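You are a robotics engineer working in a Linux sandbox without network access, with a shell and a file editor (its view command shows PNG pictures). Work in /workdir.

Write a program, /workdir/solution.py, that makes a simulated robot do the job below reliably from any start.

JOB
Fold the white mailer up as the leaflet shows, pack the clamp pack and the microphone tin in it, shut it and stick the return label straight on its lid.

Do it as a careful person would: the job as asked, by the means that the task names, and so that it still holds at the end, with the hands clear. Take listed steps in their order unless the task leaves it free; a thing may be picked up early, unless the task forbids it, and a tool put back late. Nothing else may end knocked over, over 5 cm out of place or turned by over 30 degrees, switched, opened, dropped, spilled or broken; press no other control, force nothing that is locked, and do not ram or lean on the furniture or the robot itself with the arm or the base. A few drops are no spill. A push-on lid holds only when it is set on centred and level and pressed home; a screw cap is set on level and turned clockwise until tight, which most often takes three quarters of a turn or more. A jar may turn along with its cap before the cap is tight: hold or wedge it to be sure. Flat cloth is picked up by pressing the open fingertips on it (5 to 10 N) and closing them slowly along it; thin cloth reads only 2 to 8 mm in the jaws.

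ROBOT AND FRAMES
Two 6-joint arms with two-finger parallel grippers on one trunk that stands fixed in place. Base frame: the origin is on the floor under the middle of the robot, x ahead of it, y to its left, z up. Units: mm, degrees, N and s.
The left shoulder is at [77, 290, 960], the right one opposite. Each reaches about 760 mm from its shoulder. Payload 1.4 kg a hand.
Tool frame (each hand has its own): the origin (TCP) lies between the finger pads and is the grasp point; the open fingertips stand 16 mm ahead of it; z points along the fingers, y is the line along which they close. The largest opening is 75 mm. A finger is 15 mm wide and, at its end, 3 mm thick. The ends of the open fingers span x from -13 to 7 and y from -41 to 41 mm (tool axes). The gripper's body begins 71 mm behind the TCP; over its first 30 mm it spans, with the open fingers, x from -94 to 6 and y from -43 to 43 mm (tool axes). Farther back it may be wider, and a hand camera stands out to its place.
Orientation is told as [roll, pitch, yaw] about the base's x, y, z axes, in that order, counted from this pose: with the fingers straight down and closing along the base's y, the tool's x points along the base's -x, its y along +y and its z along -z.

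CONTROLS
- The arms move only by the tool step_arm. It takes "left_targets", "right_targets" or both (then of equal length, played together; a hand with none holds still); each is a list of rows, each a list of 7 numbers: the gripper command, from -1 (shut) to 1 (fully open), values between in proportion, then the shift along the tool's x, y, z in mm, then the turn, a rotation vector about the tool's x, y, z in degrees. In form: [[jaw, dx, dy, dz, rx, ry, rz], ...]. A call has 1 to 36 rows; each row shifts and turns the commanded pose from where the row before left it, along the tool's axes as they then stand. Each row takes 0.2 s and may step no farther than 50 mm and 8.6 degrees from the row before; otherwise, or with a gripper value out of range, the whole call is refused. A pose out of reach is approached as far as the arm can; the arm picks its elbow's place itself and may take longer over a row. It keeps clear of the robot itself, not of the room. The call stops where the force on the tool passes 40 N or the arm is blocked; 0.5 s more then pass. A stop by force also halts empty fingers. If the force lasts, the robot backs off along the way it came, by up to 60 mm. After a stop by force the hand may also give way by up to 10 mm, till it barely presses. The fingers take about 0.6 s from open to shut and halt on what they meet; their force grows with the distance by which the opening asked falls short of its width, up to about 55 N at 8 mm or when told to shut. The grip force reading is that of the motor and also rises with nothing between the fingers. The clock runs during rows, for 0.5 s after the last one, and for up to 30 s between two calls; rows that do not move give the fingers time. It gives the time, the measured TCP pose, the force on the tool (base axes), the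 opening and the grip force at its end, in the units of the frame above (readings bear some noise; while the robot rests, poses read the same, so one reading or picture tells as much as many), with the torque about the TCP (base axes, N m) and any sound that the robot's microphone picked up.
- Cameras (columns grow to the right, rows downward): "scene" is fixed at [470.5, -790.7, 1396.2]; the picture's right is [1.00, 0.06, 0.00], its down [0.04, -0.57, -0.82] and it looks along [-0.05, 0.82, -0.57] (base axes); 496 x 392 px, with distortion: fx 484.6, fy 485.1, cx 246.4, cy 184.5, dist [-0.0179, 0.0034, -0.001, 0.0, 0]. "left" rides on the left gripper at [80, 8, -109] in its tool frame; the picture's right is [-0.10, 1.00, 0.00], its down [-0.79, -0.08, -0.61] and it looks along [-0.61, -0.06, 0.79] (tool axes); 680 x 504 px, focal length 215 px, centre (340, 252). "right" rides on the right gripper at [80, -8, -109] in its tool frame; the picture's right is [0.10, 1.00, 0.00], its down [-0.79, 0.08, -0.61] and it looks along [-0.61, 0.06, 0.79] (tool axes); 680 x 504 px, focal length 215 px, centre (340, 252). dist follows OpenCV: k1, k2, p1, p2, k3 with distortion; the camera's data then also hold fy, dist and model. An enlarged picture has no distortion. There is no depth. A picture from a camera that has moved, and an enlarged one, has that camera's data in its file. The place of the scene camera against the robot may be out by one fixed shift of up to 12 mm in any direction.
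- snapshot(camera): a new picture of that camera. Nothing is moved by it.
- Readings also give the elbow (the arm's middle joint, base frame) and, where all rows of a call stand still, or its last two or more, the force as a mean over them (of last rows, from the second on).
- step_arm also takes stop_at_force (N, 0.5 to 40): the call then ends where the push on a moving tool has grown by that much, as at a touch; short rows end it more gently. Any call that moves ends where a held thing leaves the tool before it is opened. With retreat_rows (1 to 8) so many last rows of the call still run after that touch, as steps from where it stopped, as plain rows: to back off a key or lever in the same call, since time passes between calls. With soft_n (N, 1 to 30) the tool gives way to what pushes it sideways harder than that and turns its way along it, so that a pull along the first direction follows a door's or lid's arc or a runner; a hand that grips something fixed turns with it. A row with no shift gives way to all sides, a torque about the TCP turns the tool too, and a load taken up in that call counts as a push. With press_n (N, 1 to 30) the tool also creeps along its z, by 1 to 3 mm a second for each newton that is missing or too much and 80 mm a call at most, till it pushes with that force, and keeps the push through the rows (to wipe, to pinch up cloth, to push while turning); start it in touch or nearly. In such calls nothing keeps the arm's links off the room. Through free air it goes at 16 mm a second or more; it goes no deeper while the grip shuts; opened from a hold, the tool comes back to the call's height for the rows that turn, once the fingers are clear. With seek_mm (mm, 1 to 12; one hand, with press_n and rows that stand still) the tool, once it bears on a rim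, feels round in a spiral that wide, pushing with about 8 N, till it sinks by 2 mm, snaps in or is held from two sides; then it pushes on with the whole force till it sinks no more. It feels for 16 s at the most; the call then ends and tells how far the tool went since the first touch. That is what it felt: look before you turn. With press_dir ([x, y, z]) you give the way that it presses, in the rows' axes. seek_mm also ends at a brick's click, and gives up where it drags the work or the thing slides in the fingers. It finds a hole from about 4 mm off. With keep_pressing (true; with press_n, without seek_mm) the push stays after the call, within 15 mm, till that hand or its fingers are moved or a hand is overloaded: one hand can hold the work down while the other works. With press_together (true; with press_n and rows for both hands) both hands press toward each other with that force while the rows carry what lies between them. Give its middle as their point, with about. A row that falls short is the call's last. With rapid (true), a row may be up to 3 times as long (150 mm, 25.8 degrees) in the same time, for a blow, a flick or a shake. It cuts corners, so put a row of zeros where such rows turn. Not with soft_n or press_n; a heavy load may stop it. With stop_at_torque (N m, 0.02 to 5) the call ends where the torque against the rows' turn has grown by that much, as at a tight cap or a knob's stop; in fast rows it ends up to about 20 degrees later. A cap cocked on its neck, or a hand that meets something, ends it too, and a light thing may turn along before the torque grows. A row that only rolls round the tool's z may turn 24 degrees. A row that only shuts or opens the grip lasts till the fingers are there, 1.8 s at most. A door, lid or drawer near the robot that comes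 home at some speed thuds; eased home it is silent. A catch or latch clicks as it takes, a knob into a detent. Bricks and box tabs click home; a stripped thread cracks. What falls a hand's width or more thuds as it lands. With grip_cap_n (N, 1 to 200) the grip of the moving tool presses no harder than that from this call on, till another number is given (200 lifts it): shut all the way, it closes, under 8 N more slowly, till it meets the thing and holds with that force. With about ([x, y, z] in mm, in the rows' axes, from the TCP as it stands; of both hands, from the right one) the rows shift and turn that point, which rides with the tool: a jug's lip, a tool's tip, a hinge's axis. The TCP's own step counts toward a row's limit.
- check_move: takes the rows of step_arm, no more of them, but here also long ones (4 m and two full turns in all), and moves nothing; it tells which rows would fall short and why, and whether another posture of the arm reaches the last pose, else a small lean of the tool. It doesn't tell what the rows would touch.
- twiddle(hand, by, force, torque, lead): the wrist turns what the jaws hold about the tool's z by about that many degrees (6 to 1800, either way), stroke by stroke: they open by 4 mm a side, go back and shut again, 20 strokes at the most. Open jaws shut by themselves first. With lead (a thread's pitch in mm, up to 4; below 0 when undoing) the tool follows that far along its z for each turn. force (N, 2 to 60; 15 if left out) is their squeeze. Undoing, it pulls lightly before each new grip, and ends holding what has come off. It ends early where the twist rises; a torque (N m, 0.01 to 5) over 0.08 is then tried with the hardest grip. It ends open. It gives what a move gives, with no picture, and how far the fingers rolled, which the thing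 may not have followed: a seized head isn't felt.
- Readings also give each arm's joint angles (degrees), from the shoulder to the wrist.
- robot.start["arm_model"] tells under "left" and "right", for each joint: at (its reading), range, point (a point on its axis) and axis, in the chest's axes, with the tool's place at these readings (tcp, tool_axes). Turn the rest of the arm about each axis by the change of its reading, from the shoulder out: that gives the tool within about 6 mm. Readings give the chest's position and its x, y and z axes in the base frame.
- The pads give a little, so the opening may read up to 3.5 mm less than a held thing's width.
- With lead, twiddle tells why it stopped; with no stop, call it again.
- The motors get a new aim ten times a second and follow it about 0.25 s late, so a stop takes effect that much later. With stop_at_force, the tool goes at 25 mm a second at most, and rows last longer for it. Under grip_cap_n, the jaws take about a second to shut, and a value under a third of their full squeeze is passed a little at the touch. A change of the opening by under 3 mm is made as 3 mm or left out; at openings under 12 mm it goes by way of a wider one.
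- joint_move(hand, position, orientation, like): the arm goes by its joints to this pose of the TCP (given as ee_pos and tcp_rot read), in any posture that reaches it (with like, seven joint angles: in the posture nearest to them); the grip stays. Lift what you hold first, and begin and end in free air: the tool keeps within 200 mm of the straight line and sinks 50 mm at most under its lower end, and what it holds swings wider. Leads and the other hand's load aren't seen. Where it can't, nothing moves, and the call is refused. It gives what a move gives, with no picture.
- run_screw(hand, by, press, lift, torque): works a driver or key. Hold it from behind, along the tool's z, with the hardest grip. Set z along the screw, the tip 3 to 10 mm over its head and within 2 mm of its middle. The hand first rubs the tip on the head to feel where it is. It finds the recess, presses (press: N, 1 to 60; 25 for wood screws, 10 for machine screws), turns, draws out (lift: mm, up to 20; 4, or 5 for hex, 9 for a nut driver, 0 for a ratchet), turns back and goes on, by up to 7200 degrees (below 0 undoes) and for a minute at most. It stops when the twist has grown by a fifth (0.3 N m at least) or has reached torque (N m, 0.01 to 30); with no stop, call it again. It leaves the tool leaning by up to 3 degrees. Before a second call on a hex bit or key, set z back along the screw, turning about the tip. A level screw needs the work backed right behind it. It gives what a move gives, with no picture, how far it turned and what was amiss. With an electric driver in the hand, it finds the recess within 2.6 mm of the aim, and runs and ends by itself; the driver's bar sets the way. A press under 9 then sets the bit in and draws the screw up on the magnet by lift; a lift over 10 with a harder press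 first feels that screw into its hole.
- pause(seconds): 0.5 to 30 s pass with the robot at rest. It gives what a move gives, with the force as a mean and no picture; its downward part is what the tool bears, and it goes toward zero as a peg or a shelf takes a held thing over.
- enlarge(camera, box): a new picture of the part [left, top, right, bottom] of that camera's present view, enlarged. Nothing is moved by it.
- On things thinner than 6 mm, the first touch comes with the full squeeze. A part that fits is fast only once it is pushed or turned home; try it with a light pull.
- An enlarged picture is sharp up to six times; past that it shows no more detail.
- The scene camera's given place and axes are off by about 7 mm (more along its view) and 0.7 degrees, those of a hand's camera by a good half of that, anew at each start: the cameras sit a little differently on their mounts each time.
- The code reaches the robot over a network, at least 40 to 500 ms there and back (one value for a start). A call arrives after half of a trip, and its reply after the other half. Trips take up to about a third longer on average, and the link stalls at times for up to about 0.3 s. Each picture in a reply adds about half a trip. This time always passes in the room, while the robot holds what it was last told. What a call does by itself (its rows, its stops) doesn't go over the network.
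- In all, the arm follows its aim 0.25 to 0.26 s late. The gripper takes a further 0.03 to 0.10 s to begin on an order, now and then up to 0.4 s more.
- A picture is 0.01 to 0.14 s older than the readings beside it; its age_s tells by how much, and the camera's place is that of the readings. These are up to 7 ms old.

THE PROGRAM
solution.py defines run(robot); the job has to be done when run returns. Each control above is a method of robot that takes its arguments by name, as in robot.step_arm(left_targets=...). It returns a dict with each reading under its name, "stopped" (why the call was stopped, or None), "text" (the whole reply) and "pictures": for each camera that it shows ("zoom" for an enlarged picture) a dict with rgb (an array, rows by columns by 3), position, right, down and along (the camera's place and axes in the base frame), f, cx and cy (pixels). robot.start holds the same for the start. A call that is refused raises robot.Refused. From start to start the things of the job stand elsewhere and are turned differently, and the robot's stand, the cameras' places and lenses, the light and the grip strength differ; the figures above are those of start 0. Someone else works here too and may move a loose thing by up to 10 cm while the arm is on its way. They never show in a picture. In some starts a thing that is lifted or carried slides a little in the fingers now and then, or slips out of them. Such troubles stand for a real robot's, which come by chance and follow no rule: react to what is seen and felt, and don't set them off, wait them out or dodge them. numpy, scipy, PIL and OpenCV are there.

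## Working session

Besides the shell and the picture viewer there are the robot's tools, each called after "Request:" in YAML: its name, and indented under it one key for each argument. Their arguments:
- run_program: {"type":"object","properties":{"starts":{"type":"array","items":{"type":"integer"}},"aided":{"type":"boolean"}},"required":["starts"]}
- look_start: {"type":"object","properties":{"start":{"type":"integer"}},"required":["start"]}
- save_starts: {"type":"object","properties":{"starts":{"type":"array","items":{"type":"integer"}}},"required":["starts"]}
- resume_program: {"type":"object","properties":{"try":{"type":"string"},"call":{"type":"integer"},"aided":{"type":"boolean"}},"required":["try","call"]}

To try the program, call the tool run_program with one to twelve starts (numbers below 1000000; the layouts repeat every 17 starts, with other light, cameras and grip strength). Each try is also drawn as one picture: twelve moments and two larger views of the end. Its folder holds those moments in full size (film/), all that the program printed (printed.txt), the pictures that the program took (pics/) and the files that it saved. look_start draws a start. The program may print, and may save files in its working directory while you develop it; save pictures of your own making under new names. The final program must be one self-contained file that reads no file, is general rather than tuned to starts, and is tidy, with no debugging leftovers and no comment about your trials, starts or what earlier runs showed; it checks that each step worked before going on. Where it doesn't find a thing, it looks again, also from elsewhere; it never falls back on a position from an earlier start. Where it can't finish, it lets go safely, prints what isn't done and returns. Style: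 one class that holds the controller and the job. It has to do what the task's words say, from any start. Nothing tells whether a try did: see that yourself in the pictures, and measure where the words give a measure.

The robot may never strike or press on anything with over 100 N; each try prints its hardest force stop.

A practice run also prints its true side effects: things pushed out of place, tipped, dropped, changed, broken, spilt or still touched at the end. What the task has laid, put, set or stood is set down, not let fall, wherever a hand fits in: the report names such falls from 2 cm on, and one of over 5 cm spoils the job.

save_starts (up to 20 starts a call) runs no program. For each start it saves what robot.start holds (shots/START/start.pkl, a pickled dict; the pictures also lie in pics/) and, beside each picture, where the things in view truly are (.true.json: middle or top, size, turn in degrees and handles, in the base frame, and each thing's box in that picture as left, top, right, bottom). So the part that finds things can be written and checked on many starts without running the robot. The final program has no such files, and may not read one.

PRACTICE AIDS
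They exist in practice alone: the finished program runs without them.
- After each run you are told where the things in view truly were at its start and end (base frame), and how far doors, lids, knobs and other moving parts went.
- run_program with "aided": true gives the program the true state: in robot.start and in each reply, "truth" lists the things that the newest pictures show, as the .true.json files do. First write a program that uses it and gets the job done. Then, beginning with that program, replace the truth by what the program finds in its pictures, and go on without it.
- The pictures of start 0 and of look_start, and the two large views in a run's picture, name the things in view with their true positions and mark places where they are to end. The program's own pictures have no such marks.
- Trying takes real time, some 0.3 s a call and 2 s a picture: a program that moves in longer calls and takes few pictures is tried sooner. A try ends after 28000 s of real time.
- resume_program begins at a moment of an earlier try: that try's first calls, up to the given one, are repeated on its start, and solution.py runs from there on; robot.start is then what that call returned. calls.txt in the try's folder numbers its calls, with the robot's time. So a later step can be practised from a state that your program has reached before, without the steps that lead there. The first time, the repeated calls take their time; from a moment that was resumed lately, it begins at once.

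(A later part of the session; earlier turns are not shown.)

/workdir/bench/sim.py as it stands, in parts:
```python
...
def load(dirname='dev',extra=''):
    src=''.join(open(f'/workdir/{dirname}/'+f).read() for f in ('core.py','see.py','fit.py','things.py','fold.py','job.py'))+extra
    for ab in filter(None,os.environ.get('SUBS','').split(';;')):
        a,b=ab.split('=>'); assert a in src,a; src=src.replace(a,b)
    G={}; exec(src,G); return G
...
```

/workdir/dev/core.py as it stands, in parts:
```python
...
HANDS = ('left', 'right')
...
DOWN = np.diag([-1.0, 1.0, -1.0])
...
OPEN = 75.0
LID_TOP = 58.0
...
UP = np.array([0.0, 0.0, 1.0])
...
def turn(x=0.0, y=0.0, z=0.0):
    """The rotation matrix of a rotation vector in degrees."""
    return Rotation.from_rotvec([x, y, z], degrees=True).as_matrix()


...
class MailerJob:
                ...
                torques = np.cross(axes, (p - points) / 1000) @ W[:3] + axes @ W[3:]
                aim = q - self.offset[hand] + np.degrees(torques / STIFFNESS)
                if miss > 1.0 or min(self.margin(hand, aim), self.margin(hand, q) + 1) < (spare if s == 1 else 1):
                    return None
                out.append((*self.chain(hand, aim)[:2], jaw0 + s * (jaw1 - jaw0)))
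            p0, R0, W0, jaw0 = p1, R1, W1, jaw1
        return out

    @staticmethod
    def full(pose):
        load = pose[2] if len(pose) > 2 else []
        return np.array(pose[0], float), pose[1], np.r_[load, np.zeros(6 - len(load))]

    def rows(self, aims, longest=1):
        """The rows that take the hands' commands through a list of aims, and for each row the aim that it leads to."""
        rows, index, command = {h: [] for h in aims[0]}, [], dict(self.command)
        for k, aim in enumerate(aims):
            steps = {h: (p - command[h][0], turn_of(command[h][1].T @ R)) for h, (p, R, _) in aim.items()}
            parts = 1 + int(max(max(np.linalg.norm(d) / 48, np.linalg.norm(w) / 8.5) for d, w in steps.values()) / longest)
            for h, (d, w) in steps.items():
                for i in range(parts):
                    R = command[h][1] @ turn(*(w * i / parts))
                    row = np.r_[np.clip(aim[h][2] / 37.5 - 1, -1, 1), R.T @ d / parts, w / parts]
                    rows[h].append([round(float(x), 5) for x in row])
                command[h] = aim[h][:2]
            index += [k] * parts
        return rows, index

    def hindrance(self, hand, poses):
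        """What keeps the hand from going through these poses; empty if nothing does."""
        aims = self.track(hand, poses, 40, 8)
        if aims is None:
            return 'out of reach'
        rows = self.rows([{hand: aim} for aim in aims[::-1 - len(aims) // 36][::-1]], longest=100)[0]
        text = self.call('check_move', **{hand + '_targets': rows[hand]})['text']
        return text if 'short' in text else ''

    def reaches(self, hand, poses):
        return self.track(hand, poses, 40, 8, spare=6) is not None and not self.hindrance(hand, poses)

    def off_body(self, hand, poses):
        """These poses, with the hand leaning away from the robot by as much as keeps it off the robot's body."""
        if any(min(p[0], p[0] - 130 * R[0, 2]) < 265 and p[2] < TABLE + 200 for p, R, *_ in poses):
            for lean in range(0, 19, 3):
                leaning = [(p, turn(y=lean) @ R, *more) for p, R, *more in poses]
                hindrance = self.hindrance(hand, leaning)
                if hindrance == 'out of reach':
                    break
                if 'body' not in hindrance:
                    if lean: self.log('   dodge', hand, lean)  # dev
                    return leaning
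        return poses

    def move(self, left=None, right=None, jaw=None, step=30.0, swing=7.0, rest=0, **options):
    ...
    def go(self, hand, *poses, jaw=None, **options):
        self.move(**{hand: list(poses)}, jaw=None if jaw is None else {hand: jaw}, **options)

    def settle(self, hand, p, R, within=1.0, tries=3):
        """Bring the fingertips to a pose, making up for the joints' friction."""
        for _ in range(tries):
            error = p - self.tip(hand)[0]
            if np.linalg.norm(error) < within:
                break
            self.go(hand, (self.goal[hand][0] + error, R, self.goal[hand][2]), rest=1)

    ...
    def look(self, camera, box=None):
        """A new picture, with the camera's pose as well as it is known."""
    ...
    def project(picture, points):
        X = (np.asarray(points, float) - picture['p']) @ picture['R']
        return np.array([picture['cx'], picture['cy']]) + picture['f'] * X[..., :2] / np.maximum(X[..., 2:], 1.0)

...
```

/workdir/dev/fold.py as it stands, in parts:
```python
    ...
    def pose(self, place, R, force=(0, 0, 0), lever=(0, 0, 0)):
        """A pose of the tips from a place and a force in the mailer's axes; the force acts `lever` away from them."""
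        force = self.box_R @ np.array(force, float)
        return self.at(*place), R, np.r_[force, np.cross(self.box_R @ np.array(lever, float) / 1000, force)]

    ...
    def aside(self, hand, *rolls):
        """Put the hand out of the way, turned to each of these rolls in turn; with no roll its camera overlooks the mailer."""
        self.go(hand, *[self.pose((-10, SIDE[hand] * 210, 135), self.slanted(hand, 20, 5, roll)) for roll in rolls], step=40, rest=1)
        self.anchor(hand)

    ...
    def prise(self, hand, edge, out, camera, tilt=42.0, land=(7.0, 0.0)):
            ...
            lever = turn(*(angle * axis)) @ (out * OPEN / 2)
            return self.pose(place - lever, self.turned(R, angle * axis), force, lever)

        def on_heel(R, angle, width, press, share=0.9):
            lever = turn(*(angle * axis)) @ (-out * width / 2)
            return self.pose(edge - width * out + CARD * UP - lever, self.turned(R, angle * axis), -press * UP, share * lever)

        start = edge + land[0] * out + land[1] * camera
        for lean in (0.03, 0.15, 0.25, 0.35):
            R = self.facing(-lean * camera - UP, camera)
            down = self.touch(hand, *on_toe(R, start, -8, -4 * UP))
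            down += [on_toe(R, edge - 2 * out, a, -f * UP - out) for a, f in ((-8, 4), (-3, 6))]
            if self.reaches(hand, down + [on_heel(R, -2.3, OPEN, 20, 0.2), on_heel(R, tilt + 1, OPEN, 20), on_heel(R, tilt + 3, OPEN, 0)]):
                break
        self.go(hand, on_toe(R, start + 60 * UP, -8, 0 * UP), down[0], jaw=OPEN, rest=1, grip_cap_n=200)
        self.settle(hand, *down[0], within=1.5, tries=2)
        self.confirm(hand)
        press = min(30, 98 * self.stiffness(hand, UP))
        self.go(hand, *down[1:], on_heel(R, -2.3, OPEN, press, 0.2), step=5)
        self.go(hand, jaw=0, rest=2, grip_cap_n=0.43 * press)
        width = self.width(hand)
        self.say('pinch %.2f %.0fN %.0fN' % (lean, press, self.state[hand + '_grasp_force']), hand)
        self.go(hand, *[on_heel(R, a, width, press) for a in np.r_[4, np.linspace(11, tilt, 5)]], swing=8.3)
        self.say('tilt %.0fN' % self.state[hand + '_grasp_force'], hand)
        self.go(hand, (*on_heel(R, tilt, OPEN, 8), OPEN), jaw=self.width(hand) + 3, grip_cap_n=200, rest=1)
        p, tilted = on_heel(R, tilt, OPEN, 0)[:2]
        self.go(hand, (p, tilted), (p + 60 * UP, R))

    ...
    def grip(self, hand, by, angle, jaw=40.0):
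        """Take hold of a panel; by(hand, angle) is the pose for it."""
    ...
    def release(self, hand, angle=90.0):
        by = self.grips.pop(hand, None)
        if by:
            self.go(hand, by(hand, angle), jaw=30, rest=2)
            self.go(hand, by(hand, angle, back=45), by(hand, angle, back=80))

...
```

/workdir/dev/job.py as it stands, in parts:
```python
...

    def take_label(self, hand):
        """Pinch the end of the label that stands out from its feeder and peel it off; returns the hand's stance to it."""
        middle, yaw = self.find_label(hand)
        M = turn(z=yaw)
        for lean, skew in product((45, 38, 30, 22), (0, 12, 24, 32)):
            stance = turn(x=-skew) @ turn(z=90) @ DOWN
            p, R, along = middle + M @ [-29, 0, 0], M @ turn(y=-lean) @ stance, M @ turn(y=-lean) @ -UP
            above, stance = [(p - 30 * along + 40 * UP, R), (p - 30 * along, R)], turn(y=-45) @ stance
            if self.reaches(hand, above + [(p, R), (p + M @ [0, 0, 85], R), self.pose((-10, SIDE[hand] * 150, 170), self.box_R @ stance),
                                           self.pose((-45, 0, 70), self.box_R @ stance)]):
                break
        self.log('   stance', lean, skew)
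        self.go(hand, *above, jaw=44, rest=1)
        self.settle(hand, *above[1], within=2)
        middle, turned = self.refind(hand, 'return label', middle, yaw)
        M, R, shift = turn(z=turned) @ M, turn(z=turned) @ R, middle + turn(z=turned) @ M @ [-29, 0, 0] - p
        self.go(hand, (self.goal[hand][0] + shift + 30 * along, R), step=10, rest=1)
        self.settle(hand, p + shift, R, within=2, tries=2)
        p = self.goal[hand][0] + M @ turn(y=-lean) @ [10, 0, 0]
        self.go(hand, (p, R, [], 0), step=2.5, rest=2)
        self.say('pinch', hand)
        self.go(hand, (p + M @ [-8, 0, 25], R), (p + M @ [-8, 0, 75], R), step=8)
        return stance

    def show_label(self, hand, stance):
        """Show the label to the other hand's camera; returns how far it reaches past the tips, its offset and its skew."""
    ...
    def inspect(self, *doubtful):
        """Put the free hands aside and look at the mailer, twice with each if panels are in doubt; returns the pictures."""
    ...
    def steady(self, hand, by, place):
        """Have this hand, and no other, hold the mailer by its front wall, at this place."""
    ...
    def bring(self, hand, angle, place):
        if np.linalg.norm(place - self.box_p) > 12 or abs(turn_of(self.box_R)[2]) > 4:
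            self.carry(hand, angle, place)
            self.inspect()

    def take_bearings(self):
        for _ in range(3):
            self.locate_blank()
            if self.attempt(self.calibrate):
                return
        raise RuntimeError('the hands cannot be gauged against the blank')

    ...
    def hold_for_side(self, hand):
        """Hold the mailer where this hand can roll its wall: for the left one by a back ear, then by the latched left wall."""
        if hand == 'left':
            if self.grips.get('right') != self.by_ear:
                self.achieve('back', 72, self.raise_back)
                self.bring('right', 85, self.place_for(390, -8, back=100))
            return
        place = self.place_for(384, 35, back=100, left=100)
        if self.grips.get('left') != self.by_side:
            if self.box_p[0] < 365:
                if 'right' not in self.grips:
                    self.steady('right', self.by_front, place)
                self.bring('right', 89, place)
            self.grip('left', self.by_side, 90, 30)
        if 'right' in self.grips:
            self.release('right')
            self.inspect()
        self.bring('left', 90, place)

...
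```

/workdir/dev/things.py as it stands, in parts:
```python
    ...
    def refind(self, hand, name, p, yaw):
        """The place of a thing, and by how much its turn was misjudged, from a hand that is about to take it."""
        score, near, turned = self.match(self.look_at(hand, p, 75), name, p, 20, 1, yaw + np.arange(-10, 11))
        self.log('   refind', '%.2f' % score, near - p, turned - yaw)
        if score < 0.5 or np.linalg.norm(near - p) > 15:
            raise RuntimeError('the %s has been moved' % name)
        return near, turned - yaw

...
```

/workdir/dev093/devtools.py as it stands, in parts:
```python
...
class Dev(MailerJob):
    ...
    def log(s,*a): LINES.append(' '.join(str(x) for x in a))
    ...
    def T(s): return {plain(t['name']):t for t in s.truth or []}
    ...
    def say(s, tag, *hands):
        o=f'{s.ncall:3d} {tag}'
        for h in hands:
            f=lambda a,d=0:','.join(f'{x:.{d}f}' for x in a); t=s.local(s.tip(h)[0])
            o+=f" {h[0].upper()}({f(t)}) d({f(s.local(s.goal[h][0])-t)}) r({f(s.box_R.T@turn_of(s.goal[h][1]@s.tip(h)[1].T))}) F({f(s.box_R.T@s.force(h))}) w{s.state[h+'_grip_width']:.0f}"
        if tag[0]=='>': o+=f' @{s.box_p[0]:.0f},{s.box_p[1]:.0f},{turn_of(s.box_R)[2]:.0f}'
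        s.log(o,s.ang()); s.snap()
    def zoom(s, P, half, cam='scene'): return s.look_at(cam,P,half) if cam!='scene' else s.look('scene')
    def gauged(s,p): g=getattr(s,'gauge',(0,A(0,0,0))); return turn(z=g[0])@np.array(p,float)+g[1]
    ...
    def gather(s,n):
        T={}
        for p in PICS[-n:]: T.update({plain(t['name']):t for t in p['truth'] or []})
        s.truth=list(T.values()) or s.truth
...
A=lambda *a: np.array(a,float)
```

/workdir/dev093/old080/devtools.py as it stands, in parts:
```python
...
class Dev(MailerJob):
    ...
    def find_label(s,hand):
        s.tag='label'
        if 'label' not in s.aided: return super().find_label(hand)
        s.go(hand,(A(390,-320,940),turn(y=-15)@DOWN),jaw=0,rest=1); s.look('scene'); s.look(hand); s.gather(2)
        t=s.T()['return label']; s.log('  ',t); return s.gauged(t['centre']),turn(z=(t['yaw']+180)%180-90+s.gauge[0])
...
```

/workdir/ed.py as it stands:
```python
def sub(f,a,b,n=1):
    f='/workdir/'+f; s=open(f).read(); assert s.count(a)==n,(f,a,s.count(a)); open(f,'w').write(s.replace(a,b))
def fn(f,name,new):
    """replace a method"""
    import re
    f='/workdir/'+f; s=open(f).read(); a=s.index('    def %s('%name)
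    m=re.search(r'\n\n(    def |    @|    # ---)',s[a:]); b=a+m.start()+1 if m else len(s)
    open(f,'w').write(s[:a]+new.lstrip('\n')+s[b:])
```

```bash
cd /workdir && cp -r dev dev097 && cat ed.py && python3 - <<'E'
from ed import *
fn('dev/job.py','take_label','''    @staticmethod
    def label_pinch(middle, yaw, lean, R):
        """The poses in which the lower finger lifts the label's free end round the feeder's edge while the upper one closes on it."""
        forward, _, back = turn(y=-lean).T
        poses = []
        for bend, gap, height in [(0, 8, 12)] + [(bend, -2, 7) for bend in np.linspace(0, 90 - lean, 5)]:
            tip = turn(y=bend) @ [-21.5, 0, 0] - [21, 0, 0] - 14 * back - gap * forward
            jaw = max(0, (height - tip[2]) / forward[2]) * (bend < 90 - lean)
            poses.append((middle + turn(z=yaw) @ (tip + jaw / 2 * forward), R, [], jaw))
        return poses

    def take_label(self, hand):
        """Pinch the end of the label that stands out from its feeder and peel it off; returns the hand's stance to it."""
        middle, yaw = self.find_label(hand)
        for lean, twist, skew in sorted(product((45, 38, 30, 22), (0, 8, 16, 24), (0, 10)), key=lambda s: s[1] + s[2] / 2 - s[0]):
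            R, back = turn(z=yaw) @ turn(y=-lean) @ turn(x=-skew) @ turn(z=90 - twist) @ DOWN, turn(z=yaw) @ turn(y=-lean) @ UP
            pinch = self.label_pinch(middle, yaw, lean, R)
            p, jaw = pinch[0][0] + 30 * back, pinch[0][3]
            if self.reaches(hand, [(p + 40 * UP, R), (p, R), *pinch, (pinch[-1][0] + 85 * UP, R)]):
                break
        else:
            raise RuntimeError('the label is out of reach')
        self.log('   stance', lean, twist, skew)
        self.go(hand, (p + 40 * UP, R), (p, R), jaw=jaw, rest=1)
        self.settle(hand, p, R, within=2)
        middle, turned = self.refind(hand, 'return label', middle, yaw)
        pinch = self.label_pinch(middle, yaw + turned, lean, R)
        self.go(hand, (pinch[0][0] + self.goal[hand][0] - self.tip(hand)[0], R), step=10, rest=1)
        self.settle(hand, *pinch[0][:2], within=2, tries=2)
        self.say('beside', hand)
        self.peek(hand)  # dev
        self.go(hand, *pinch[1:], step=2.5, rest=3)
        self.say('pinch', hand)
        self.peek(hand)  # dev
        self.go(hand, *[(pinch[-1][0] + turn(z=yaw) @ [-8, 0, z], R) for z in (20, 70)], step=8)
        self.peek(hand)  # dev
        return turn(y=-45) @ turn(x=-skew) @ turn(z=90) @ DOWN
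''')
sub('dev/fold.py',"""        for lean in (0.03, 0.15, 0.25, 0.35):""","""        for lean in (0.35, 0.45, 0.25, 0.15):""")
sub('dev/fold.py',"""            if self.reaches(hand, down + [on_heel(R, -2.3, OPEN, 20, 0.2), on_heel(R, tilt + 1, OPEN, 20), on_heel(R, tilt + 3, OPEN, 0)]):""",
"""            if not self.hindrance(hand, down + [on_heel(R, -2.3, OPEN, 20, 0.2), on_heel(R, tilt, OPEN, 20), on_heel(R, tilt - 3, OPEN, 0)]):""")
sub('dev/fold.py',"""(*on_heel(R, tilt, OPEN, 8), OPEN)""","""(*on_heel(R, tilt - 5, OPEN, 8), OPEN)""")
sub('dev/fold.py',"""on_heel(R, tilt, OPEN, 0)[:2]""","""on_heel(R, tilt - 6, OPEN, 0)[:2]""")
sub('dev/job.py',"""        if self.grips.get('left') != self.by_side:
            if self.box_p[0] < 365:
                if 'right' not in self.grips:
                    self.steady('right', self.by_front, place)
                self.bring('right', 89, place)
            self.grip('left', self.by_side, 90, 30)
        if 'right' in self.grips:
            self.release('right')
            self.inspect()
""","""        if self.grips.get('left') != self.by_side and self.box_p[0] < min(365, place[0] - 12):
            if 'right' not in self.grips:
                self.steady('right', self.by_front, place)
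            self.bring('right', 89, place)
        if 'right' in self.grips:
            self.release('right')
            self.inspect()
        if self.grips.get('left') != self.by_side:
            self.grip('left', self.by_side, 90, 30)
""")
sub('dev/devtools.py',"""    def zoom(""","""    def peek(s,h):
        if getattr(s,'peeking',0):
            u,v=s.project(s.lens['scene'],s.tip(h)[0]+A(25,0,-5)); s.look('scene',(max(u-62,0),v-49,max(u-62,0)+124,v+49)); s.gather(1); t=s.T().get('return label')
            if t: s.log('   label from tip',s.gauged(t['centre'])-s.tip(h)[0],t['yaw'],t['tilt'])
    def zoom(""")
E
cat > dev/e49.py <<'E'
def experiment(s):
    s.take_bearings(); s.peeking=1
    s.box_p,s.box_R=A(395,45,740),np.eye(3)
    for h in HANDS: s.aside(h,0)
    length,v,R=s.show_label('right',s.take_label('right'))
    s.log('length',length,v)
    s.go('right', s.pose((-12, 0, LID_TOP + 90), R), rest=1); s.peek('right')
    s.go('right', s.pose((-30, 0, LID_TOP + 20), R), rest=1); s.peek('right')
E
python3 mk.py dev/e49.py
```

```text
def sub(f,a,b,n=1):
    f='/workdir/'+f; s=open(f).read(); assert s.count(a)==n,(f,a,s.count(a)); open(f,'w').write(s.replace(a,b))
def fn(f,name,new):
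    """replace a method"""
    import re
    f='/workdir/'+f; s=open(f).read(); a=s.index('    def %s('%name)
    m=re.search(r'\n\n(    def |    @|    # ---)',s[a:]); b=a+m.start()+1 if m else len(s)
    open(f,'w').write(s[:a]+new.lstrip('\n')+s[b:])
```

Request:
run_program:
  starts: [163,169,157,166,168,161]
  aided: true

```text
start 163: the program ran to its end; ended at 99 s after 84 calls; force stops 0; side effects: none; picture: runs/098_start163/film.png
truly, at the start (base frame, mm): white mailer middle [249.0, 96.0, 741.0], turned -105.0 degrees; clamp pack middle [449.0, 230.0, 752.0], turned -3.0 degrees; white mailer inside top [253.0, 95.0, 743.0], turned -105.0 degrees; microphone tin middle [461.0, 325.0, 752.0], turned -7.0 degrees; return label middle [330.0, -317.0, 815.0], turned -68.0 degrees; white mailer right back ear middle [299.0, -23.0, 741.0], turned to 0.0 degrees (shut 90.0, open 0.0); white mailer right lid wing middle [379.0, -34.0, 741.0], turned to 0.0 degrees (shut 90.0, open 0.0); white mailer left back ear middle [351.0, 175.0, 741.0], turned to 0.0 degrees (shut 90.0, open 0.0); loan tray middle [455.0, 277.0, 744.0], turned -7.0 degrees; white mailer left inner wall middle [293.0, 265.0, 741.0], turned to -0.0 degrees (shut 90.0, open 0.0); white mailer left wall top middle [285.0, 235.0, 741.0], turned to -0.0 degrees (shut 90.0, open 0.0); white mailer left outer wall middle [277.0, 204.0, 741.0], turned to -0.0 degrees (shut 90.0, open 0.0); white mailer left lid wing middle [426.0, 145.0, 741.0], turned to 0.0 degrees (shut 90.0, open 0.0); white mailer right wall top middle [213.0, -43.0, 741.0], turned to -0.0 degrees (shut 90.0, open 0.0); white mailer right inner wall middle [205.0, -73.0, 741.0], turned to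 -0.0 degrees (shut 90.0, open 0.0); white mailer right outer wall middle [221.0, -13.0, 741.0], turned to -0.0 degrees (shut 90.0, open 0.0)
truly, at the end (base frame, mm): white mailer middle [249.0, 96.0, 741.0], turned -105.0 degrees; clamp pack middle [449.0, 230.0, 752.0], turned -3.0 degrees; white mailer inside top [253.0, 95.0, 743.0], turned -105.0 degrees; microphone tin middle [461.0, 325.0, 752.0], turned -7.0 degrees; return label middle [330.0, -317.0, 815.0], turned -68.0 degrees; loan tray middle [455.0, 277.0, 744.0], turned -7.0 degrees; white mailer left inner wall middle [293.0, 265.0, 741.0], turned to -0.0 degrees (shut 90.0, open 0.0); white mailer lid middle [402.0, 56.0, 741.0], turned to -0.0 degrees (shut 90.0, open 0.0); white mailer left back ear middle [351.0, 175.0, 741.0], turned to 0.0 degrees (shut 90.0, open 0.0); white mailer left wall top middle [285.0, 235.0, 741.0], turned to -0.0 degrees (shut 90.0, open 0.0); white mailer right lid wing middle [379.0, -34.0, 741.0], turned to 0.0 degrees (shut 90.0, open 0.0); white mailer back wall middle [326.0, 76.0, 741.0], turned to -0.0 degrees (shut 90.0, open 0.0); white mailer left outer wall middle [277.0, 204.0, 741.0], turned to -0.0 degrees (shut 90.0, open 0.0); white mailer left lid wing middle [426.0, 145.0, 741.0], turned to 0.0 degrees (shut 90.0, open 0.0); white mailer right back ear middle [299.0, -23.0, 741.0], turned to 0.0 degrees (shut 90.0, open 0.0); white mailer tuck flap middle [474.0, 37.0, 741.0], turned to -0.0 degrees (shut 90.0, open 0.0)
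truly, parts that move: white mailer right back ear turns from 90 (shut) to 0 (open) degrees: 0 at the start, 0 to 0 on the way, 0 at the end; white mailer right lid wing turns from 90 (shut) to 0 (open) degrees: 0 at the start, 0 to 0 on the way, 0 at the end; white mailer left back ear turns from 90 (shut) to 0 (open) degrees: 0 at the start, 0 to 0 on the way, 0 at the end; white mailer left inner wall turns from 90 (shut) to 0 (open) degrees: -0 at the start, -0 to -0 on the way, -0 at the end; white mailer left wall top turns from 90 (shut) to 0 (open) degrees: -0 at the start, -0 to -0 on the way, -0 at the end; white mailer left outer wall turns from 90 (shut) to 0 (open) degrees: -0 at the start, -0 to -0 on the way, -0 at the end; white mailer left lid wing turns from 90 (shut) to 0 (open) degrees: 0 at the start, 0 to 0 on the way, 0 at the end; white mailer right wall top turns from 90 (shut) to 0 (open) degrees: -0 at the start, -0 to -0 on the way, -0 at the end

start 169: the program ran to its end; ended at 109 s after 92 calls; force stops 0; side effects: ml label is still touched; picture: runs/098_start169/film.png
truly, at the start (base frame, mm): white mailer middle [272.0, 2.0, 741.0], turned -67.0 degrees; clamp pack middle [346.0, 419.0, 752.0], turned 162.0 degrees; white mailer inside top [276.0, 4.0, 743.0], turned -67.0 degrees; microphone tin middle [310.0, 330.0, 752.0], turned 158.0 degrees; return label middle [298.0, -301.0, 815.0], turned -88.0 degrees; white mailer right outer wall middle [317.0, -101.0, 741.0], turned to -0.0 degrees (shut 90.0, open 0.0); white mailer right front ear middle [241.0, -123.0, 741.0], turned to -0.0 degrees (shut 90.0, open 0.0); white mailer front wall middle [199.0, -29.0, 741.0], turned to 0.0 degrees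 (shut 90.0, open 0.0); white mailer right wall top middle [329.0, -130.0, 741.0], turned to -0.0 degrees (shut 90.0, open 0.0); white mailer right back ear middle [385.0, -60.0, 741.0], turned to 0.0 degrees (shut 90.0, open 0.0); white mailer back wall middle [346.0, 34.0, 741.0], turned to -0.0 degrees (shut 90.0, open 0.0); white mailer right inner wall middle [342.0, -158.0, 741.0], turned to -0.0 degrees (shut 90.0, open 0.0); white mailer left front ear middle [159.0, 65.0, 741.0], turned to -0.0 degrees (shut 90.0, open 0.0); white mailer left outer wall middle [228.0, 105.0, 741.0], turned to -0.0 degrees (shut 90.0, open 0.0); white mailer left back ear middle [304.0, 127.0, 741.0], turned to 0.0 degrees (shut 90.0, open 0.0); white mailer right lid wing middle [455.0, -20.0, 741.0], turned to 0.0 degrees (shut 90.0, open 0.0)
truly, at the end (base frame, mm): white mailer middle [272.0, 2.0, 741.0], turned -67.0 degrees; clamp pack middle [346.0, 419.0, 752.0], turned 162.0 degrees; white mailer inside top [276.0, 4.0, 743.0], turned -67.0 degrees; microphone tin middle [310.0, 330.0, 752.0], turned 158.0 degrees; return label middle [394.0, 43.0, 797.0], turned -91.0 degrees; white mailer back wall middle [346.0, 34.0, 741.0], turned to -0.0 degrees (shut 90.0, open 0.0); white mailer lid middle [418.0, 65.0, 741.0], turned to -0.0 degrees (shut 90.0, open 0.0); white mailer left back ear middle [304.0, 127.0, 741.0], turned to 0.0 degrees (shut 90.0, open 0.0); white mailer right back ear middle [385.0, -60.0, 741.0], turned to 0.0 degrees (shut 90.0, open 0.0); white mailer left lid wing middle [381.0, 150.0, 741.0], turned to 0.0 degrees (shut 90.0, open 0.0); white mailer right lid wing middle [455.0, -20.0, 741.0], turned to 0.0 degrees (shut 90.0, open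 0.0); white mailer tuck flap middle [486.0, 95.0, 741.0], turned to -0.0 degrees (shut 90.0, open 0.0); white mailer left outer wall middle [228.0, 105.0, 741.0], turned to -0.0 degrees (shut 90.0, open 0.0); white mailer right outer wall middle [317.0, -101.0, 741.0], turned to -0.0 degrees (shut 90.0, open 0.0); white mailer left wall top middle [215.0, 134.0, 741.0], turned to -0.0 degrees (shut 90.0, open 0.0); white mailer right wall top middle [329.0, -130.0, 741.0], turned to -0.0 degrees (shut 90.0, open 0.0)
truly, parts that move: white mailer right outer wall turns from 90 (shut) to 0 (open) degrees: -0 at the start, -0 to -0 on the way, -0 at the end; white mailer right front ear turns from 90 (shut) to 0 (open) degrees: -0 at the start, -0 to -0 on the way, -0 at the end; white mailer front wall turns from 90 (shut) to 0 (open) degrees: 0 at the start, 0 to 0 on the way, 0 at the end; white mailer right wall top turns from 90 (shut) to 0 (open) degrees: -0 at the start, -0 to -0 on the way, -0 at the end; white mailer right back ear turns from 90 (shut) to 0 (open) degrees: 0 at the start, 0 to 0 on the way, 0 at the end; white mailer back wall turns from 90 (shut) to 0 (open) degrees: -0 at the start, -0 to -0 on the way, -0 at the end; white mailer right inner wall turns from 90 (shut) to 0 (open) degrees: -0 at the start, -0 to -0 on the way, -0 at the end; white mailer left front ear turns from 90 (shut) to 0 (open) degrees: -0 at the start, -0 to -0 on the way, -0 at the end

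start 157: the program ran to its end; ended at 90 s after 81 calls; force stops 0; side effects: ml label is still touched; picture: runs/098_start157/film.png
truly, at the start (base frame, mm): white mailer middle [419.0, -56.0, 741.0], turned -113.0 degrees; clamp pack middle [552.0, 277.0, 752.0], turned -140.0 degrees; white mailer inside top [423.0, -58.0, 743.0], turned -113.0 degrees; microphone tin middle [608.0, 199.0, 752.0], turned -144.0 degrees; return label middle [565.0, -444.0, 815.0], turned -76.0 degrees; white mailer left front ear middle [387.0, 69.0, 741.0], turned to -0.0 degrees (shut 90.0, open 0.0); white mailer front wall middle [346.0, -25.0, 741.0], turned to 0.0 degrees (shut 90.0, open 0.0); white mailer left outer wall middle [463.0, 47.0, 741.0], turned to -0.0 degrees (shut 90.0, open 0.0); white mailer left wall top middle [476.0, 76.0, 741.0], turned to -0.0 degrees (shut 90.0, open 0.0); white mailer left inner wall middle [488.0, 104.0, 741.0], turned to -0.0 degrees (shut 90.0, open 0.0); white mailer right front ear middle [306.0, -119.0, 741.0], turned to -0.0 degrees (shut 90.0, open 0.0); white mailer left back ear middle [532.0, 7.0, 741.0], turned to 0.0 degrees (shut 90.0, open 0.0); white mailer back wall middle [493.0, -88.0, 741.0], turned to -0.0 degrees (shut 90.0, open 0.0); white mailer right outer wall middle [375.0, -159.0, 741.0], turned to -0.0 degrees (shut 90.0, open 0.0); loan tray middle [580.0, 238.0, 744.0], turned -144.0 degrees; white mailer right wall top middle [362.0, -188.0, 741.0], turned to -0.0 degrees (shut 90.0, open 0.0)
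truly, at the end (base frame, mm): white mailer middle [419.0, -56.0, 741.0], turned -113.0 degrees; clamp pack middle [552.0, 277.0, 752.0], turned -140.0 degrees; white mailer inside top [423.0, -58.0, 743.0], turned -113.0 degrees; microphone tin middle [608.0, 199.0, 752.0], turned -144.0 degrees; return label middle [385.0, 43.0, 799.0], turned -91.0 degrees; white mailer left front ear middle [387.0, 69.0, 741.0], turned to -0.0 degrees (shut 90.0, open 0.0); white mailer front wall middle [346.0, -25.0, 741.0], turned to 0.0 degrees (shut 90.0, open 0.0); white mailer left outer wall middle [463.0, 47.0, 741.0], turned to -0.0 degrees (shut 90.0, open 0.0); white mailer left wall top middle [476.0, 76.0, 741.0], turned to -0.0 degrees (shut 90.0, open 0.0); white mailer left inner wall middle [488.0, 104.0, 741.0], turned to -0.0 degrees (shut 90.0, open 0.0); white mailer right front ear middle [306.0, -119.0, 741.0], turned to -0.0 degrees (shut 90.0, open 0.0); white mailer left back ear middle [532.0, 7.0, 741.0], turned to 0.0 degrees (shut 90.0, open 0.0); white mailer back wall middle [493.0, -88.0, 741.0], turned to -0.0 degrees (shut 90.0, open 0.0); white mailer right outer wall middle [375.0, -159.0, 741.0], turned to -0.0 degrees (shut 90.0, open 0.0); loan tray middle [580.0, 238.0, 744.0], turned -144.0 degrees; white mailer right wall top middle [362.0, -188.0, 741.0], turned to -0.0 degrees (shut 90.0, open 0.0)
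truly, parts that move: white mailer left front ear turns from 90 (shut) to 0 (open) degrees: -0 at the start, -0 to -0 on the way, -0 at the end; white mailer front wall turns from 90 (shut) to 0 (open) degrees: 0 at the start, 0 to 0 on the way, 0 at the end; white mailer left outer wall turns from 90 (shut) to 0 (open) degrees: -0 at the start, -0 to -0 on the way, -0 at the end; white mailer left wall top turns from 90 (shut) to 0 (open) degrees: -0 at the start, -0 to -0 on the way, -0 at the end; white mailer left inner wall turns from 90 (shut) to 0 (open) degrees: -0 at the start, -0 to -0 on the way, -0 at the end; white mailer right front ear turns from 90 (shut) to 0 (open) degrees: -0 at the start, -0 to -0 on the way, -0 at the end; white mailer left back ear turns from 90 (shut) to 0 (open) degrees: 0 at the start, 0 to 0 on the way, 0 at the end; white mailer back wall turns from 90 (shut) to 0 (open) degrees: -0 at the start, -0 to -0 on the way, -0 at the end

start 166: the program ran to its end; ended at 88 s after 82 calls; force stops 0; side effects: ml label is still touched; picture: runs/098_start166/film.png
truly, at the start (base frame, mm): white mailer middle [373.0, -50.0, 741.0], turned -129.0 degrees; clamp pack middle [486.0, 287.0, 752.0], turned 93.0 degrees; white mailer inside top [377.0, -53.0, 743.0], turned -129.0 degrees; microphone tin middle [390.0, 289.0, 752.0], turned 89.0 degrees; return label middle [417.0, -395.0, 815.0], turned -69.0 degrees; white mailer right outer wall middle [303.0, -137.0, 741.0], turned to -0.0 degrees (shut 90.0, open 0.0); white mailer right wall top middle [282.0, -162.0, 741.0], turned to -0.0 degrees (shut 90.0, open 0.0); white mailer left front ear middle [377.0, 79.0, 741.0], turned to -0.0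 degrees (shut 90.0, open 0.0); white mailer right inner wall middle [263.0, -186.0, 741.0], turned to -0.0 degrees (shut 90.0, open 0.0); white mailer right back ear middle [370.0, -179.0, 741.0], turned to 0.0 degrees (shut 90.0, open 0.0); loan tray middle [438.0, 288.0, 744.0], turned 89.0 degrees; white mailer right front ear middle [248.0, -80.0, 741.0], turned to -0.0 degrees (shut 90.0, open 0.0); white mailer left inner wall middle [484.0, 85.0, 741.0], turned to -0.0 degrees (shut 90.0, open 0.0); white mailer left wall top middle [464.0, 61.0, 741.0], turned to -0.0 degrees (shut 90.0, open 0.0); white mailer back wall middle [436.0, -101.0, 741.0], turned to -0.0 degrees (shut 90.0, open 0.0); white mailer left outer wall middle [444.0, 36.0, 741.0], turned to -0.0 degrees (shut 90.0, open 0.0)
truly, at the end (base frame, mm): white mailer middle [373.0, -50.0, 741.0], turned -129.0 degrees; clamp pack middle [486.0, 287.0, 752.0], turned 93.0 degrees; white mailer inside top [377.0, -53.0, 743.0], turned -129.0 degrees; microphone tin middle [390.0, 289.0, 752.0], turned 89.0 degrees; return label middle [384.0, 51.0, 799.0], turned -88.0 degrees; white mailer left front ear middle [377.0, 79.0, 741.0], turned to -0.0 degrees (shut 90.0, open 0.0); white mailer front wall middle [312.0, 0.0, 741.0], turned to 0.0 degrees (shut 90.0, open 0.0); white mailer left outer wall middle [444.0, 36.0, 741.0], turned to -0.0 degrees (shut 90.0, open 0.0); white mailer left wall top middle [464.0, 61.0, 741.0], turned to -0.0 degrees (shut 90.0, open 0.0); white mailer left inner wall middle [484.0, 85.0, 741.0], turned to -0.0 degrees (shut 90.0, open 0.0); loan tray middle [438.0, 288.0, 744.0], turned 89.0 degrees; white mailer left back ear middle [499.0, -21.0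, 741.0], turned to 0.0 degrees (shut 90.0, open 0.0); white mailer back wall middle [436.0, -101.0, 741.0], turned to -0.0 degrees (shut 90.0, open 0.0); white mailer right front ear middle [248.0, -80.0, 741.0], turned to -0.0 degrees (shut 90.0, open 0.0); white mailer right outer wall middle [303.0, -137.0, 741.0], turned to -0.0 degrees (shut 90.0, open 0.0); white mailer right wall top middle [282.0, -162.0, 741.0], turned to -0.0 degrees (shut 90.0, open 0.0)
truly, parts that move: white mailer right outer wall turns from 90 (shut) to 0 (open) degrees: -0 at the start, -0 to -0 on the way, -0 at the end; white mailer right wall top turns from 90 (shut) to 0 (open) degrees: -0 at the start, -0 to -0 on the way, -0 at the end; white mailer left front ear turns from 90 (shut) to 0 (open) degrees: -0 at the start, -0 to -0 on the way, -0 at the end; white mailer right inner wall turns from 90 (shut) to 0 (open) degrees: -0 at the start, -0 to -0 on the way, -0 at the end; white mailer right back ear turns from 90 (shut) to 0 (open) degrees: 0 at the start, 0 to 0 on the way, 0 at the end; white mailer right front ear turns from 90 (shut) to 0 (open) degrees: -0 at the start, -0 to -0 on the way, -0 at the end; white mailer left inner wall turns from 90 (shut) to 0 (open) degrees: -0 at the start, -0 to -0 on the way, -0 at the end; white mailer left wall top turns from 90 (shut) to 0 (open) degrees: -0 at the start, -0 to -0 on the way, -0 at the end

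start 168: the program ran to its end; ended at 90 s after 84 calls; force stops 0; side effects: ml label is still touched; picture: runs/098_start168/film.png
truly, at the start (base frame, mm): white mailer middle [321.0, -58.0, 741.0], turned -88.0 degrees; clamp pack middle [425.0, 285.0, 752.0], turned -141.0 degrees; white mailer inside top [325.0, -58.0, 743.0], turned -88.0 degrees; microphone tin middle [480.0, 207.0, 752.0], turned -145.0 degrees; return label middle [360.0, -398.0, 815.0], turned -75.0 degrees; white mailer right inner wall middle [328.0, -233.0, 741.0], turned to -0.0 degrees (shut 90.0, open 0.0); white mailer right wall top middle [327.0, -202.0, 741.0], turned to -0.0 degrees (shut 90.0, open 0.0); white mailer right back ear middle [404.0, -157.0, 741.0], turned to 0.0 degrees (shut 90.0, open 0.0); white mailer right outer wall middle [325.0, -170.0, 741.0], turned to -0.0 degrees (shut 90.0, open 0.0); label feeder middle [399.0, -388.0, 777.0], turned -75.0 degrees; white mailer left inner wall middle [313.0, 116.0, 741.0], turned to -0.0 degrees (shut 90.0, open 0.0); white mailer left wall top middle [315.0, 85.0, 741.0], turned to -0.0 degrees (shut 90.0, open 0.0); white mailer right lid wing middle [483.0, -144.0, 741.0], turned to 0.0 degrees (shut 90.0, open 0.0); white mailer left outer wall middle [316.0, 53.0, 741.0], turned to -0.0 degrees (shut 90.0, open 0.0); white mailer right front ear middle [247.0, -164.0, 741.0], turned to -0.0 degrees (shut 90.0, open 0.0); white mailer left front ear middle [238.0, 41.0, 741.0], turned to -0.0 degrees (shut 90.0, open 0.0)
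truly, at the end (base frame, mm): white mailer middle [321.0, -58.0, 741.0], turned -88.0 degrees; clamp pack middle [425.0, 285.0, 752.0], turned -141.0 degrees; white mailer inside top [325.0, -58.0, 743.0], turned -88.0 degrees; microphone tin middle [480.0, 207.0, 752.0], turned -145.0 degrees; return label middle [388.0, 41.0, 790.0], turned -89.0 degrees; white mailer left outer wall middle [316.0, 53.0, 741.0], turned to -0.0 degrees (shut 90.0, open 0.0); white mailer left back ear middle [395.0, 47.0, 741.0], turned to 0.0 degrees (shut 90.0, open 0.0); white mailer left wall top middle [315.0, 85.0, 741.0], turned to -0.0 degrees (shut 90.0, open 0.0); white mailer left inner wall middle [313.0, 116.0, 741.0], turned to -0.0 degrees (shut 90.0, open 0.0); white mailer back wall middle [401.0, -55.0, 741.0], turned to -0.0 degrees (shut 90.0, open 0.0); white mailer left front ear middle [238.0, 41.0, 741.0], turned to -0.0 degrees (shut 90.0, open 0.0); white mailer left lid wing middle [476.0, 41.0, 741.0], turned to 0.0 degrees (shut 90.0, open 0.0); loan tray middle [453.0, 246.0, 744.0], turned -145.0 degrees; white mailer front wall middle [241.0, -62.0, 741.0], turned to 0.0 degrees (shut 90.0, open 0.0); white mailer lid middle [479.0, -52.0, 741.0], turned to -0.0 degrees (shut 90.0, open 0.0); white mailer right back ear middle [404.0, -157.0, 741.0], turned to 0.0 degrees (shut 90.0, open 0.0)
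truly, parts that move: white mailer right inner wall turns from 90 (shut) to 0 (open) degrees: -0 at the start, -0 to -0 on the way, -0 at the end; white mailer right wall top turns from 90 (shut) to 0 (open) degrees: -0 at the start, -0 to -0 on the way, -0 at the end; white mailer right back ear turns from 90 (shut) to 0 (open) degrees: 0 at the start, 0 to 0 on the way, 0 at the end; white mailer right outer wall turns from 90 (shut) to 0 (open) degrees: -0 at the start, -0 to -0 on the way, -0 at the end; white mailer left inner wall turns from 90 (shut) to 0 (open) degrees: -0 at the start, -0 to -0 on the way, -0 at the end; white mailer left wall top turns from 90 (shut) to 0 (open) degrees: -0 at the start, -0 to -0 on the way, -0 at the end; white mailer right lid wing turns from 90 (shut) to 0 (open) degrees: 0 at the start, 0 to 0 on the way, 0 at the end; white mailer left outer wall turns from 90 (shut) to 0 (open) degrees: -0 at the start, -0 to -0 on the way, -0 at the end

start 161: the program ran to its end; ended at 99 s after 92 calls; force stops 0; side effects: ml label is still touched; picture: runs/098_start161/film.png
truly, at the start (base frame, mm): white mailer middle [306.0, 10.0, 741.0], turned -85.0 degrees; clamp pack middle [387.0, 331.0, 752.0], turned -139.0 degrees; white mailer inside top [310.0, 10.0, 743.0], turned -85.0 degrees; microphone tin middle [444.0, 253.0, 752.0], turned -143.0 degrees; return label middle [311.0, -373.0, 815.0], turned -111.0 degrees; white mailer right front ear middle [237.0, -99.0, 741.0], turned to -0.0 degrees (shut 90.0, open 0.0); white mailer left inner wall middle [290.0, 184.0, 741.0], turned to -0.0 degrees (shut 90.0, open 0.0); white mailer right outer wall middle [316.0, -102.0, 741.0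], turned to -0.0 degrees (shut 90.0, open 0.0); white mailer front wall middle [226.0, 3.0, 741.0], turned to 0.0 degrees (shut 90.0, open 0.0); white mailer left wall top middle [293.0, 153.0, 741.0], turned to -0.0 degrees (shut 90.0, open 0.0); white mailer right wall top middle [319.0, -134.0, 741.0], turned to -0.0 degrees (shut 90.0, open 0.0); white mailer left outer wall middle [296.0, 121.0, 741.0], turned to -0.0 degrees (shut 90.0, open 0.0); loan tray middle [416.0, 292.0, 744.0], turned -143.0 degrees; white mailer right inner wall middle [321.0, -164.0, 741.0], turned to -0.0 degrees (shut 90.0, open 0.0); white mailer left back ear middle [375.0, 119.0, 741.0], turned to 0.0 degrees (shut 90.0, open 0.0); white mailer right back ear middle [393.0, -85.0, 741.0], turned to 0.0 degrees (shut 90.0, open 0.0)
truly, at the end (base frame, mm): white mailer middle [306.0, 10.0, 741.0], turned -85.0 degrees; clamp pack middle [387.0, 331.0, 752.0], turned -139.0 degrees; white mailer inside top [310.0, 10.0, 743.0], turned -85.0 degrees; microphone tin middle [444.0, 253.0, 752.0], turned -143.0 degrees; return label middle [392.0, 44.0, 802.0], turned -89.0 degrees; white mailer back wall middle [386.0, 17.0, 741.0], turned to -0.0 degrees (shut 90.0, open 0.0); white mailer left back ear middle [375.0, 119.0, 741.0], turned to 0.0 degrees (shut 90.0, open 0.0); white mailer lid middle [464.0, 24.0, 741.0], turned to -0.0 degrees (shut 90.0, open 0.0); white mailer left outer wall middle [296.0, 121.0, 741.0], turned to -0.0 degrees (shut 90.0, open 0.0); white mailer left lid wing middle [456.0, 116.0, 741.0], turned to 0.0 degrees (shut 90.0, open 0.0); loan tray middle [416.0, 292.0, 744.0], turned -143.0 degrees; white mailer left wall top middle [293.0,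 153.0, 741.0], turned to -0.0 degrees (shut 90.0, open 0.0); white mailer right back ear middle [393.0, -85.0, 741.0], turned to 0.0 degrees (shut 90.0, open 0.0); white mailer front wall middle [226.0, 3.0, 741.0], turned to 0.0 degrees (shut 90.0, open 0.0); white mailer left inner wall middle [290.0, 184.0, 741.0], turned to -0.0 degrees (shut 90.0, open 0.0); white mailer right lid wing middle [472.0, -69.0, 741.0], turned to 0.0 degrees (shut 90.0, open 0.0)
truly, parts that move: white mailer right front ear turns from 90 (shut) to 0 (open) degrees: -0 at the start, -0 to -0 on the way, -0 at the end; white mailer left inner wall turns from 90 (shut) to 0 (open) degrees: -0 at the start, -0 to -0 on the way, -0 at the end; white mailer right outer wall turns from 90 (shut) to 0 (open) degrees: -0 at the start, -0 to -0 on the way, -0 at the end; white mailer front wall turns from 90 (shut) to 0 (open) degrees: 0 at the start, 0 to 0 on the way, 0 at the end; white mailer left wall top turns from 90 (shut) to 0 (open) degrees: -0 at the start, -0 to -0 on the way, -0 at the end; white mailer right wall top turns from 90 (shut) to 0 (open) degrees: -0 at the start, -0 to -0 on the way, -0 at the end; white mailer left outer wall turns from 90 (shut) to 0 (open) degrees: -0 at the start, -0 to -0 on the way, -0 at the end; white mailer right inner wall turns from 90 (shut) to 0 (open) degrees: -0 at the start, -0 to -0 on the way, -0 at the end
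```

```bash
cd /workdir && for k in 163 169 157 166 168 161; do echo == $k; grep -v "find return\|blank\|calibrated\|warmth" runs/098_start$k/lines.txt | cut -c1-130 | tail -14; done; cat > tmp/peeks.py <<'E'
import sys,glob,pickle,cv2,numpy as np
rows=[]
for g in sys.argv[1].split():
  for d in sorted(glob.glob('/workdir/runs/'+g)):
    P=pickle.load(open(d+'/log.pkl','rb'))[0]; ims=[cv2.resize(cv2.imdecode(p['pic']['jpg'],1),(260,205)) for p in P if 'peek' in p['tag'] or 'show_label' in p['tag']][:6]
    ims+=[np.zeros((205,260,3),np.uint8)]*(6-len(ims)); im=np.hstack(ims); cv2.putText(im,d[-3:],(3,15),0,0.6,(0,255,0),2); rows.append(im)
cv2.imwrite('/workdir/tmp/a.jpg',np.vstack(rows))
E
python3 tmp/peeks.py '098_*'
```

```text
== 163
 61   match return label 0.52 err [242.9 218.2   0.5] true yaw -68 tilt 0
 63   match return label 0.45 err [258.9 212.2   0.5] true yaw -68 tilt 0
 65   match return label 0.79 err [-9.1 -3.8  0.5] true yaw -68 tilt 0
   stance 22 0 10
 71   match return label 0.76 err [-10.1  -4.8   0.5] true yaw -68 tilt 0
   refind 0.76 [-1. -1.  0.] 2
 73 beside R(-87,-372,73) d(-1,0,-2) r(0,0,0) F(-0,-1,2) w74  |box -146,50,1 y-15 t0
   label from tip [19.2  8.9  1.5] -68.0 0
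 76 pinch R(-105,-379,80) d(6,2,3) r(0,-1,0) F(-2,0,-1) w0  |box -146,50,1 y-15 t0
   label from tip [36.8 15.3 -5.1] -68.0 0
   label from tip [ 38.1  15.6 -76.1] -68.0 0
 84   match return label 0.17 err [ 89.  352.5  89.8] true yaw -68 tilt 0
   held 0.17 -70 19.0 24.999999999999975 8
ERR the label is not in the fingers ['show_label:1439']
== 169
 65   match return label 0.79 err [-6.9 -1.6  0.5] true yaw -87 tilt 0
   stance 30 0 10
 71   match return label 0.80 err [-8.9 -3.6  0.5] true yaw -87 tilt 0
   refind 0.80 [-2. -2.  0.] -2
 77 beside R(-129,-346,72) d(2,2,3) r(-0,-1,0) F(1,0,-2) w56  |box -133,-39,1 y24 t0
   label from tip [28.4  5.1  3.2] -88.0 0
 80 pinch R(-127,-344,86) d(-5,-2,-3) r(-0,1,0) F(1,2,0) w0  |box -133,-39,1 y24 t0
   label from tip [34.   6.6  2.2] -87.0 1
   label from tip [ 15.3   5.3 -22.3] -87.0 63
 88   match return label 0.45 err [-0.9 -5.1 -4.4] true yaw -153 tilt 77
   held 0.45 -70 29.999999999999975 -2.9999999999999805 -1
length 72.54778807400356 -2.4759708923506496
   label from tip [ 16.4   5.  -25.1] -91.0 51
   label from tip [ 17.5   4.8 -26.1] -91.0 50
== 157
 61   match return label 0.76 err [-0.4 -1.3  0.5] true yaw -75 tilt 0
   stance 45 8 0
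 65   match return label 0.82 err [1.6 0.7 0.5] true yaw -75 tilt 0
   refind 0.82 [2. 2. 0.] -1
 68 beside R(161,-484,75) d(-1,1,-2) r(0,0,-0) F(-2,0,0) w39  |box 27,-93,1 y-22 t0
   label from tip [20.3  6.5  0.3] -76.0 0
 70 pinch R(163,-486,86) d(-4,2,-4) r(0,1,-0) F(1,-0,0) w0  |box 27,-93,1 y-22 t0
   label from tip [25.7  6.3  0.5] -79.0 7
   label from tip [ 14.2   8.8 -21.9] -79.0 51
 77   match return label 0.33 err [-0.7 -3.1 -7.4] true yaw -152 tilt 77
   held 0.33 -70 35.000000000000036 -1.9999999999999736 2
length 77.40887995226339 -3.2202640386257
   label from tip [ 19.3   4.  -23.8] -91.0 50
   label from tip [ 19.6   4.2 -24.3] -91.0 50
== 166
 61   match return label 0.82 err [ 1.3 -1.8  0.5] true yaw -71 tilt 0
   stance 45 16 10
 67   match return label 0.77 err [-0.7 -0.8  0.5] true yaw -71 tilt 0
   refind 0.77 [-2.  1.  0.] 0
 69 beside R(-16,-456,74) d(3,-3,2) r(-0,-1,0) F(-2,1,1) w39  |box -27,-101,1 y-41 t0
   label from tip [23.5  8.8  1.3] -69.0 0
 71 pinch R(-14,-456,83) d(-2,-1,-1) r(1,1,-1) F(0,0,-1) w0  |box -27,-101,1 y-41 t0
   label from tip [24.8  5.3  5.1] -78.0 10
   label from tip [ 13.2   6.8 -16.3] -80.0 49
 78   match return label 0.35 err [-2.  -2.2 -5.6] true yaw -153 tilt 77
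   held 0.35 -70 29.00000000000005 -8.000000000000048 -2
length 71.76152995717383 -6.983041211780284
   label from tip [ 15.8   0.  -23.3] -88.0 51
   label from tip [ 16.6  -0.5 -22.7] -88.0 50
== 168
 61   match return label 0.66 err [-2.7 -2.5  0.5] true yaw -75 tilt 0
   stance 45 24 0
 67   match return label 0.76 err [-6.7 -1.5  0.5] true yaw -75 tilt 0
   refind 0.76 [-4.  1.  0.] -1
 69 beside R(-58,-449,75) d(-2,1,-2) r(-0,0,-0) F(-0,-1,1) w39  |box -70,-103,1 y2 t0
   label from tip [29.5  7.  -0.1] -75.0 0
 72 pinch R(-49,-454,92) d(-10,3,-10) r(1,3,-1) F(-2,-1,4) w0  |box -70,-103,1 y2 t0
   label from tip [38.   4.5 -0.4] -79.0 25
   label from tip [ 25.7  13.1 -23.9] -81.0 53
 80   match return label 0.40 err [ 0.2 -3.2 -5.4] true yaw -145 tilt 77
   held 0.40 -70 41.999999999999964 -3.000000000000023 12
length 82.95846415836652 -11.666733816547323
   label from tip [ 23.4  -3.1 -32.6] -89.0 51
   label from tip [ 23.8  -3.9 -32.1] -89.0 50
== 161
 65   match return label 0.79 err [-0.7 -2.2  0.5] true yaw -111 tilt 0
   stance 38 0 10
 71   match return label 0.75 err [ 0.3 -1.2  0.5] true yaw -111 tilt 0
   refind 0.75 [1. 1. 0.] 0
 77 beside R(-114,-409,73) d(1,-0,0) r(-0,-0,-0) F(-0,-1,-0) w46  |box -100,-34,1 y5 t0
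   label from tip [21.4 -7.5  2.2] -111.0 0
 80 pinch R(-112,-411,85) d(-3,1,-3) r(0,1,0) F(1,-0,-1) w0  |box -100,-34,1 y5 t0
   label from tip [24.5 -7.7  2.8] -111.0 4
   label from tip [ 10.8  -3.5 -20. ] -110.0 57
 88   match return label 0.44 err [ 0.5 -1.6 -3.3] true yaw -153 tilt 77
   held 0.44 -70 25.99999999999995 -4.999999999999981 -2
length 68.65865898600894 -4.089567220830436
   label from tip [ 14.6  -1.  -20.2] -89.0 51
   label from tip [ 15.3  -1.4 -20.3] -89.0 50
```

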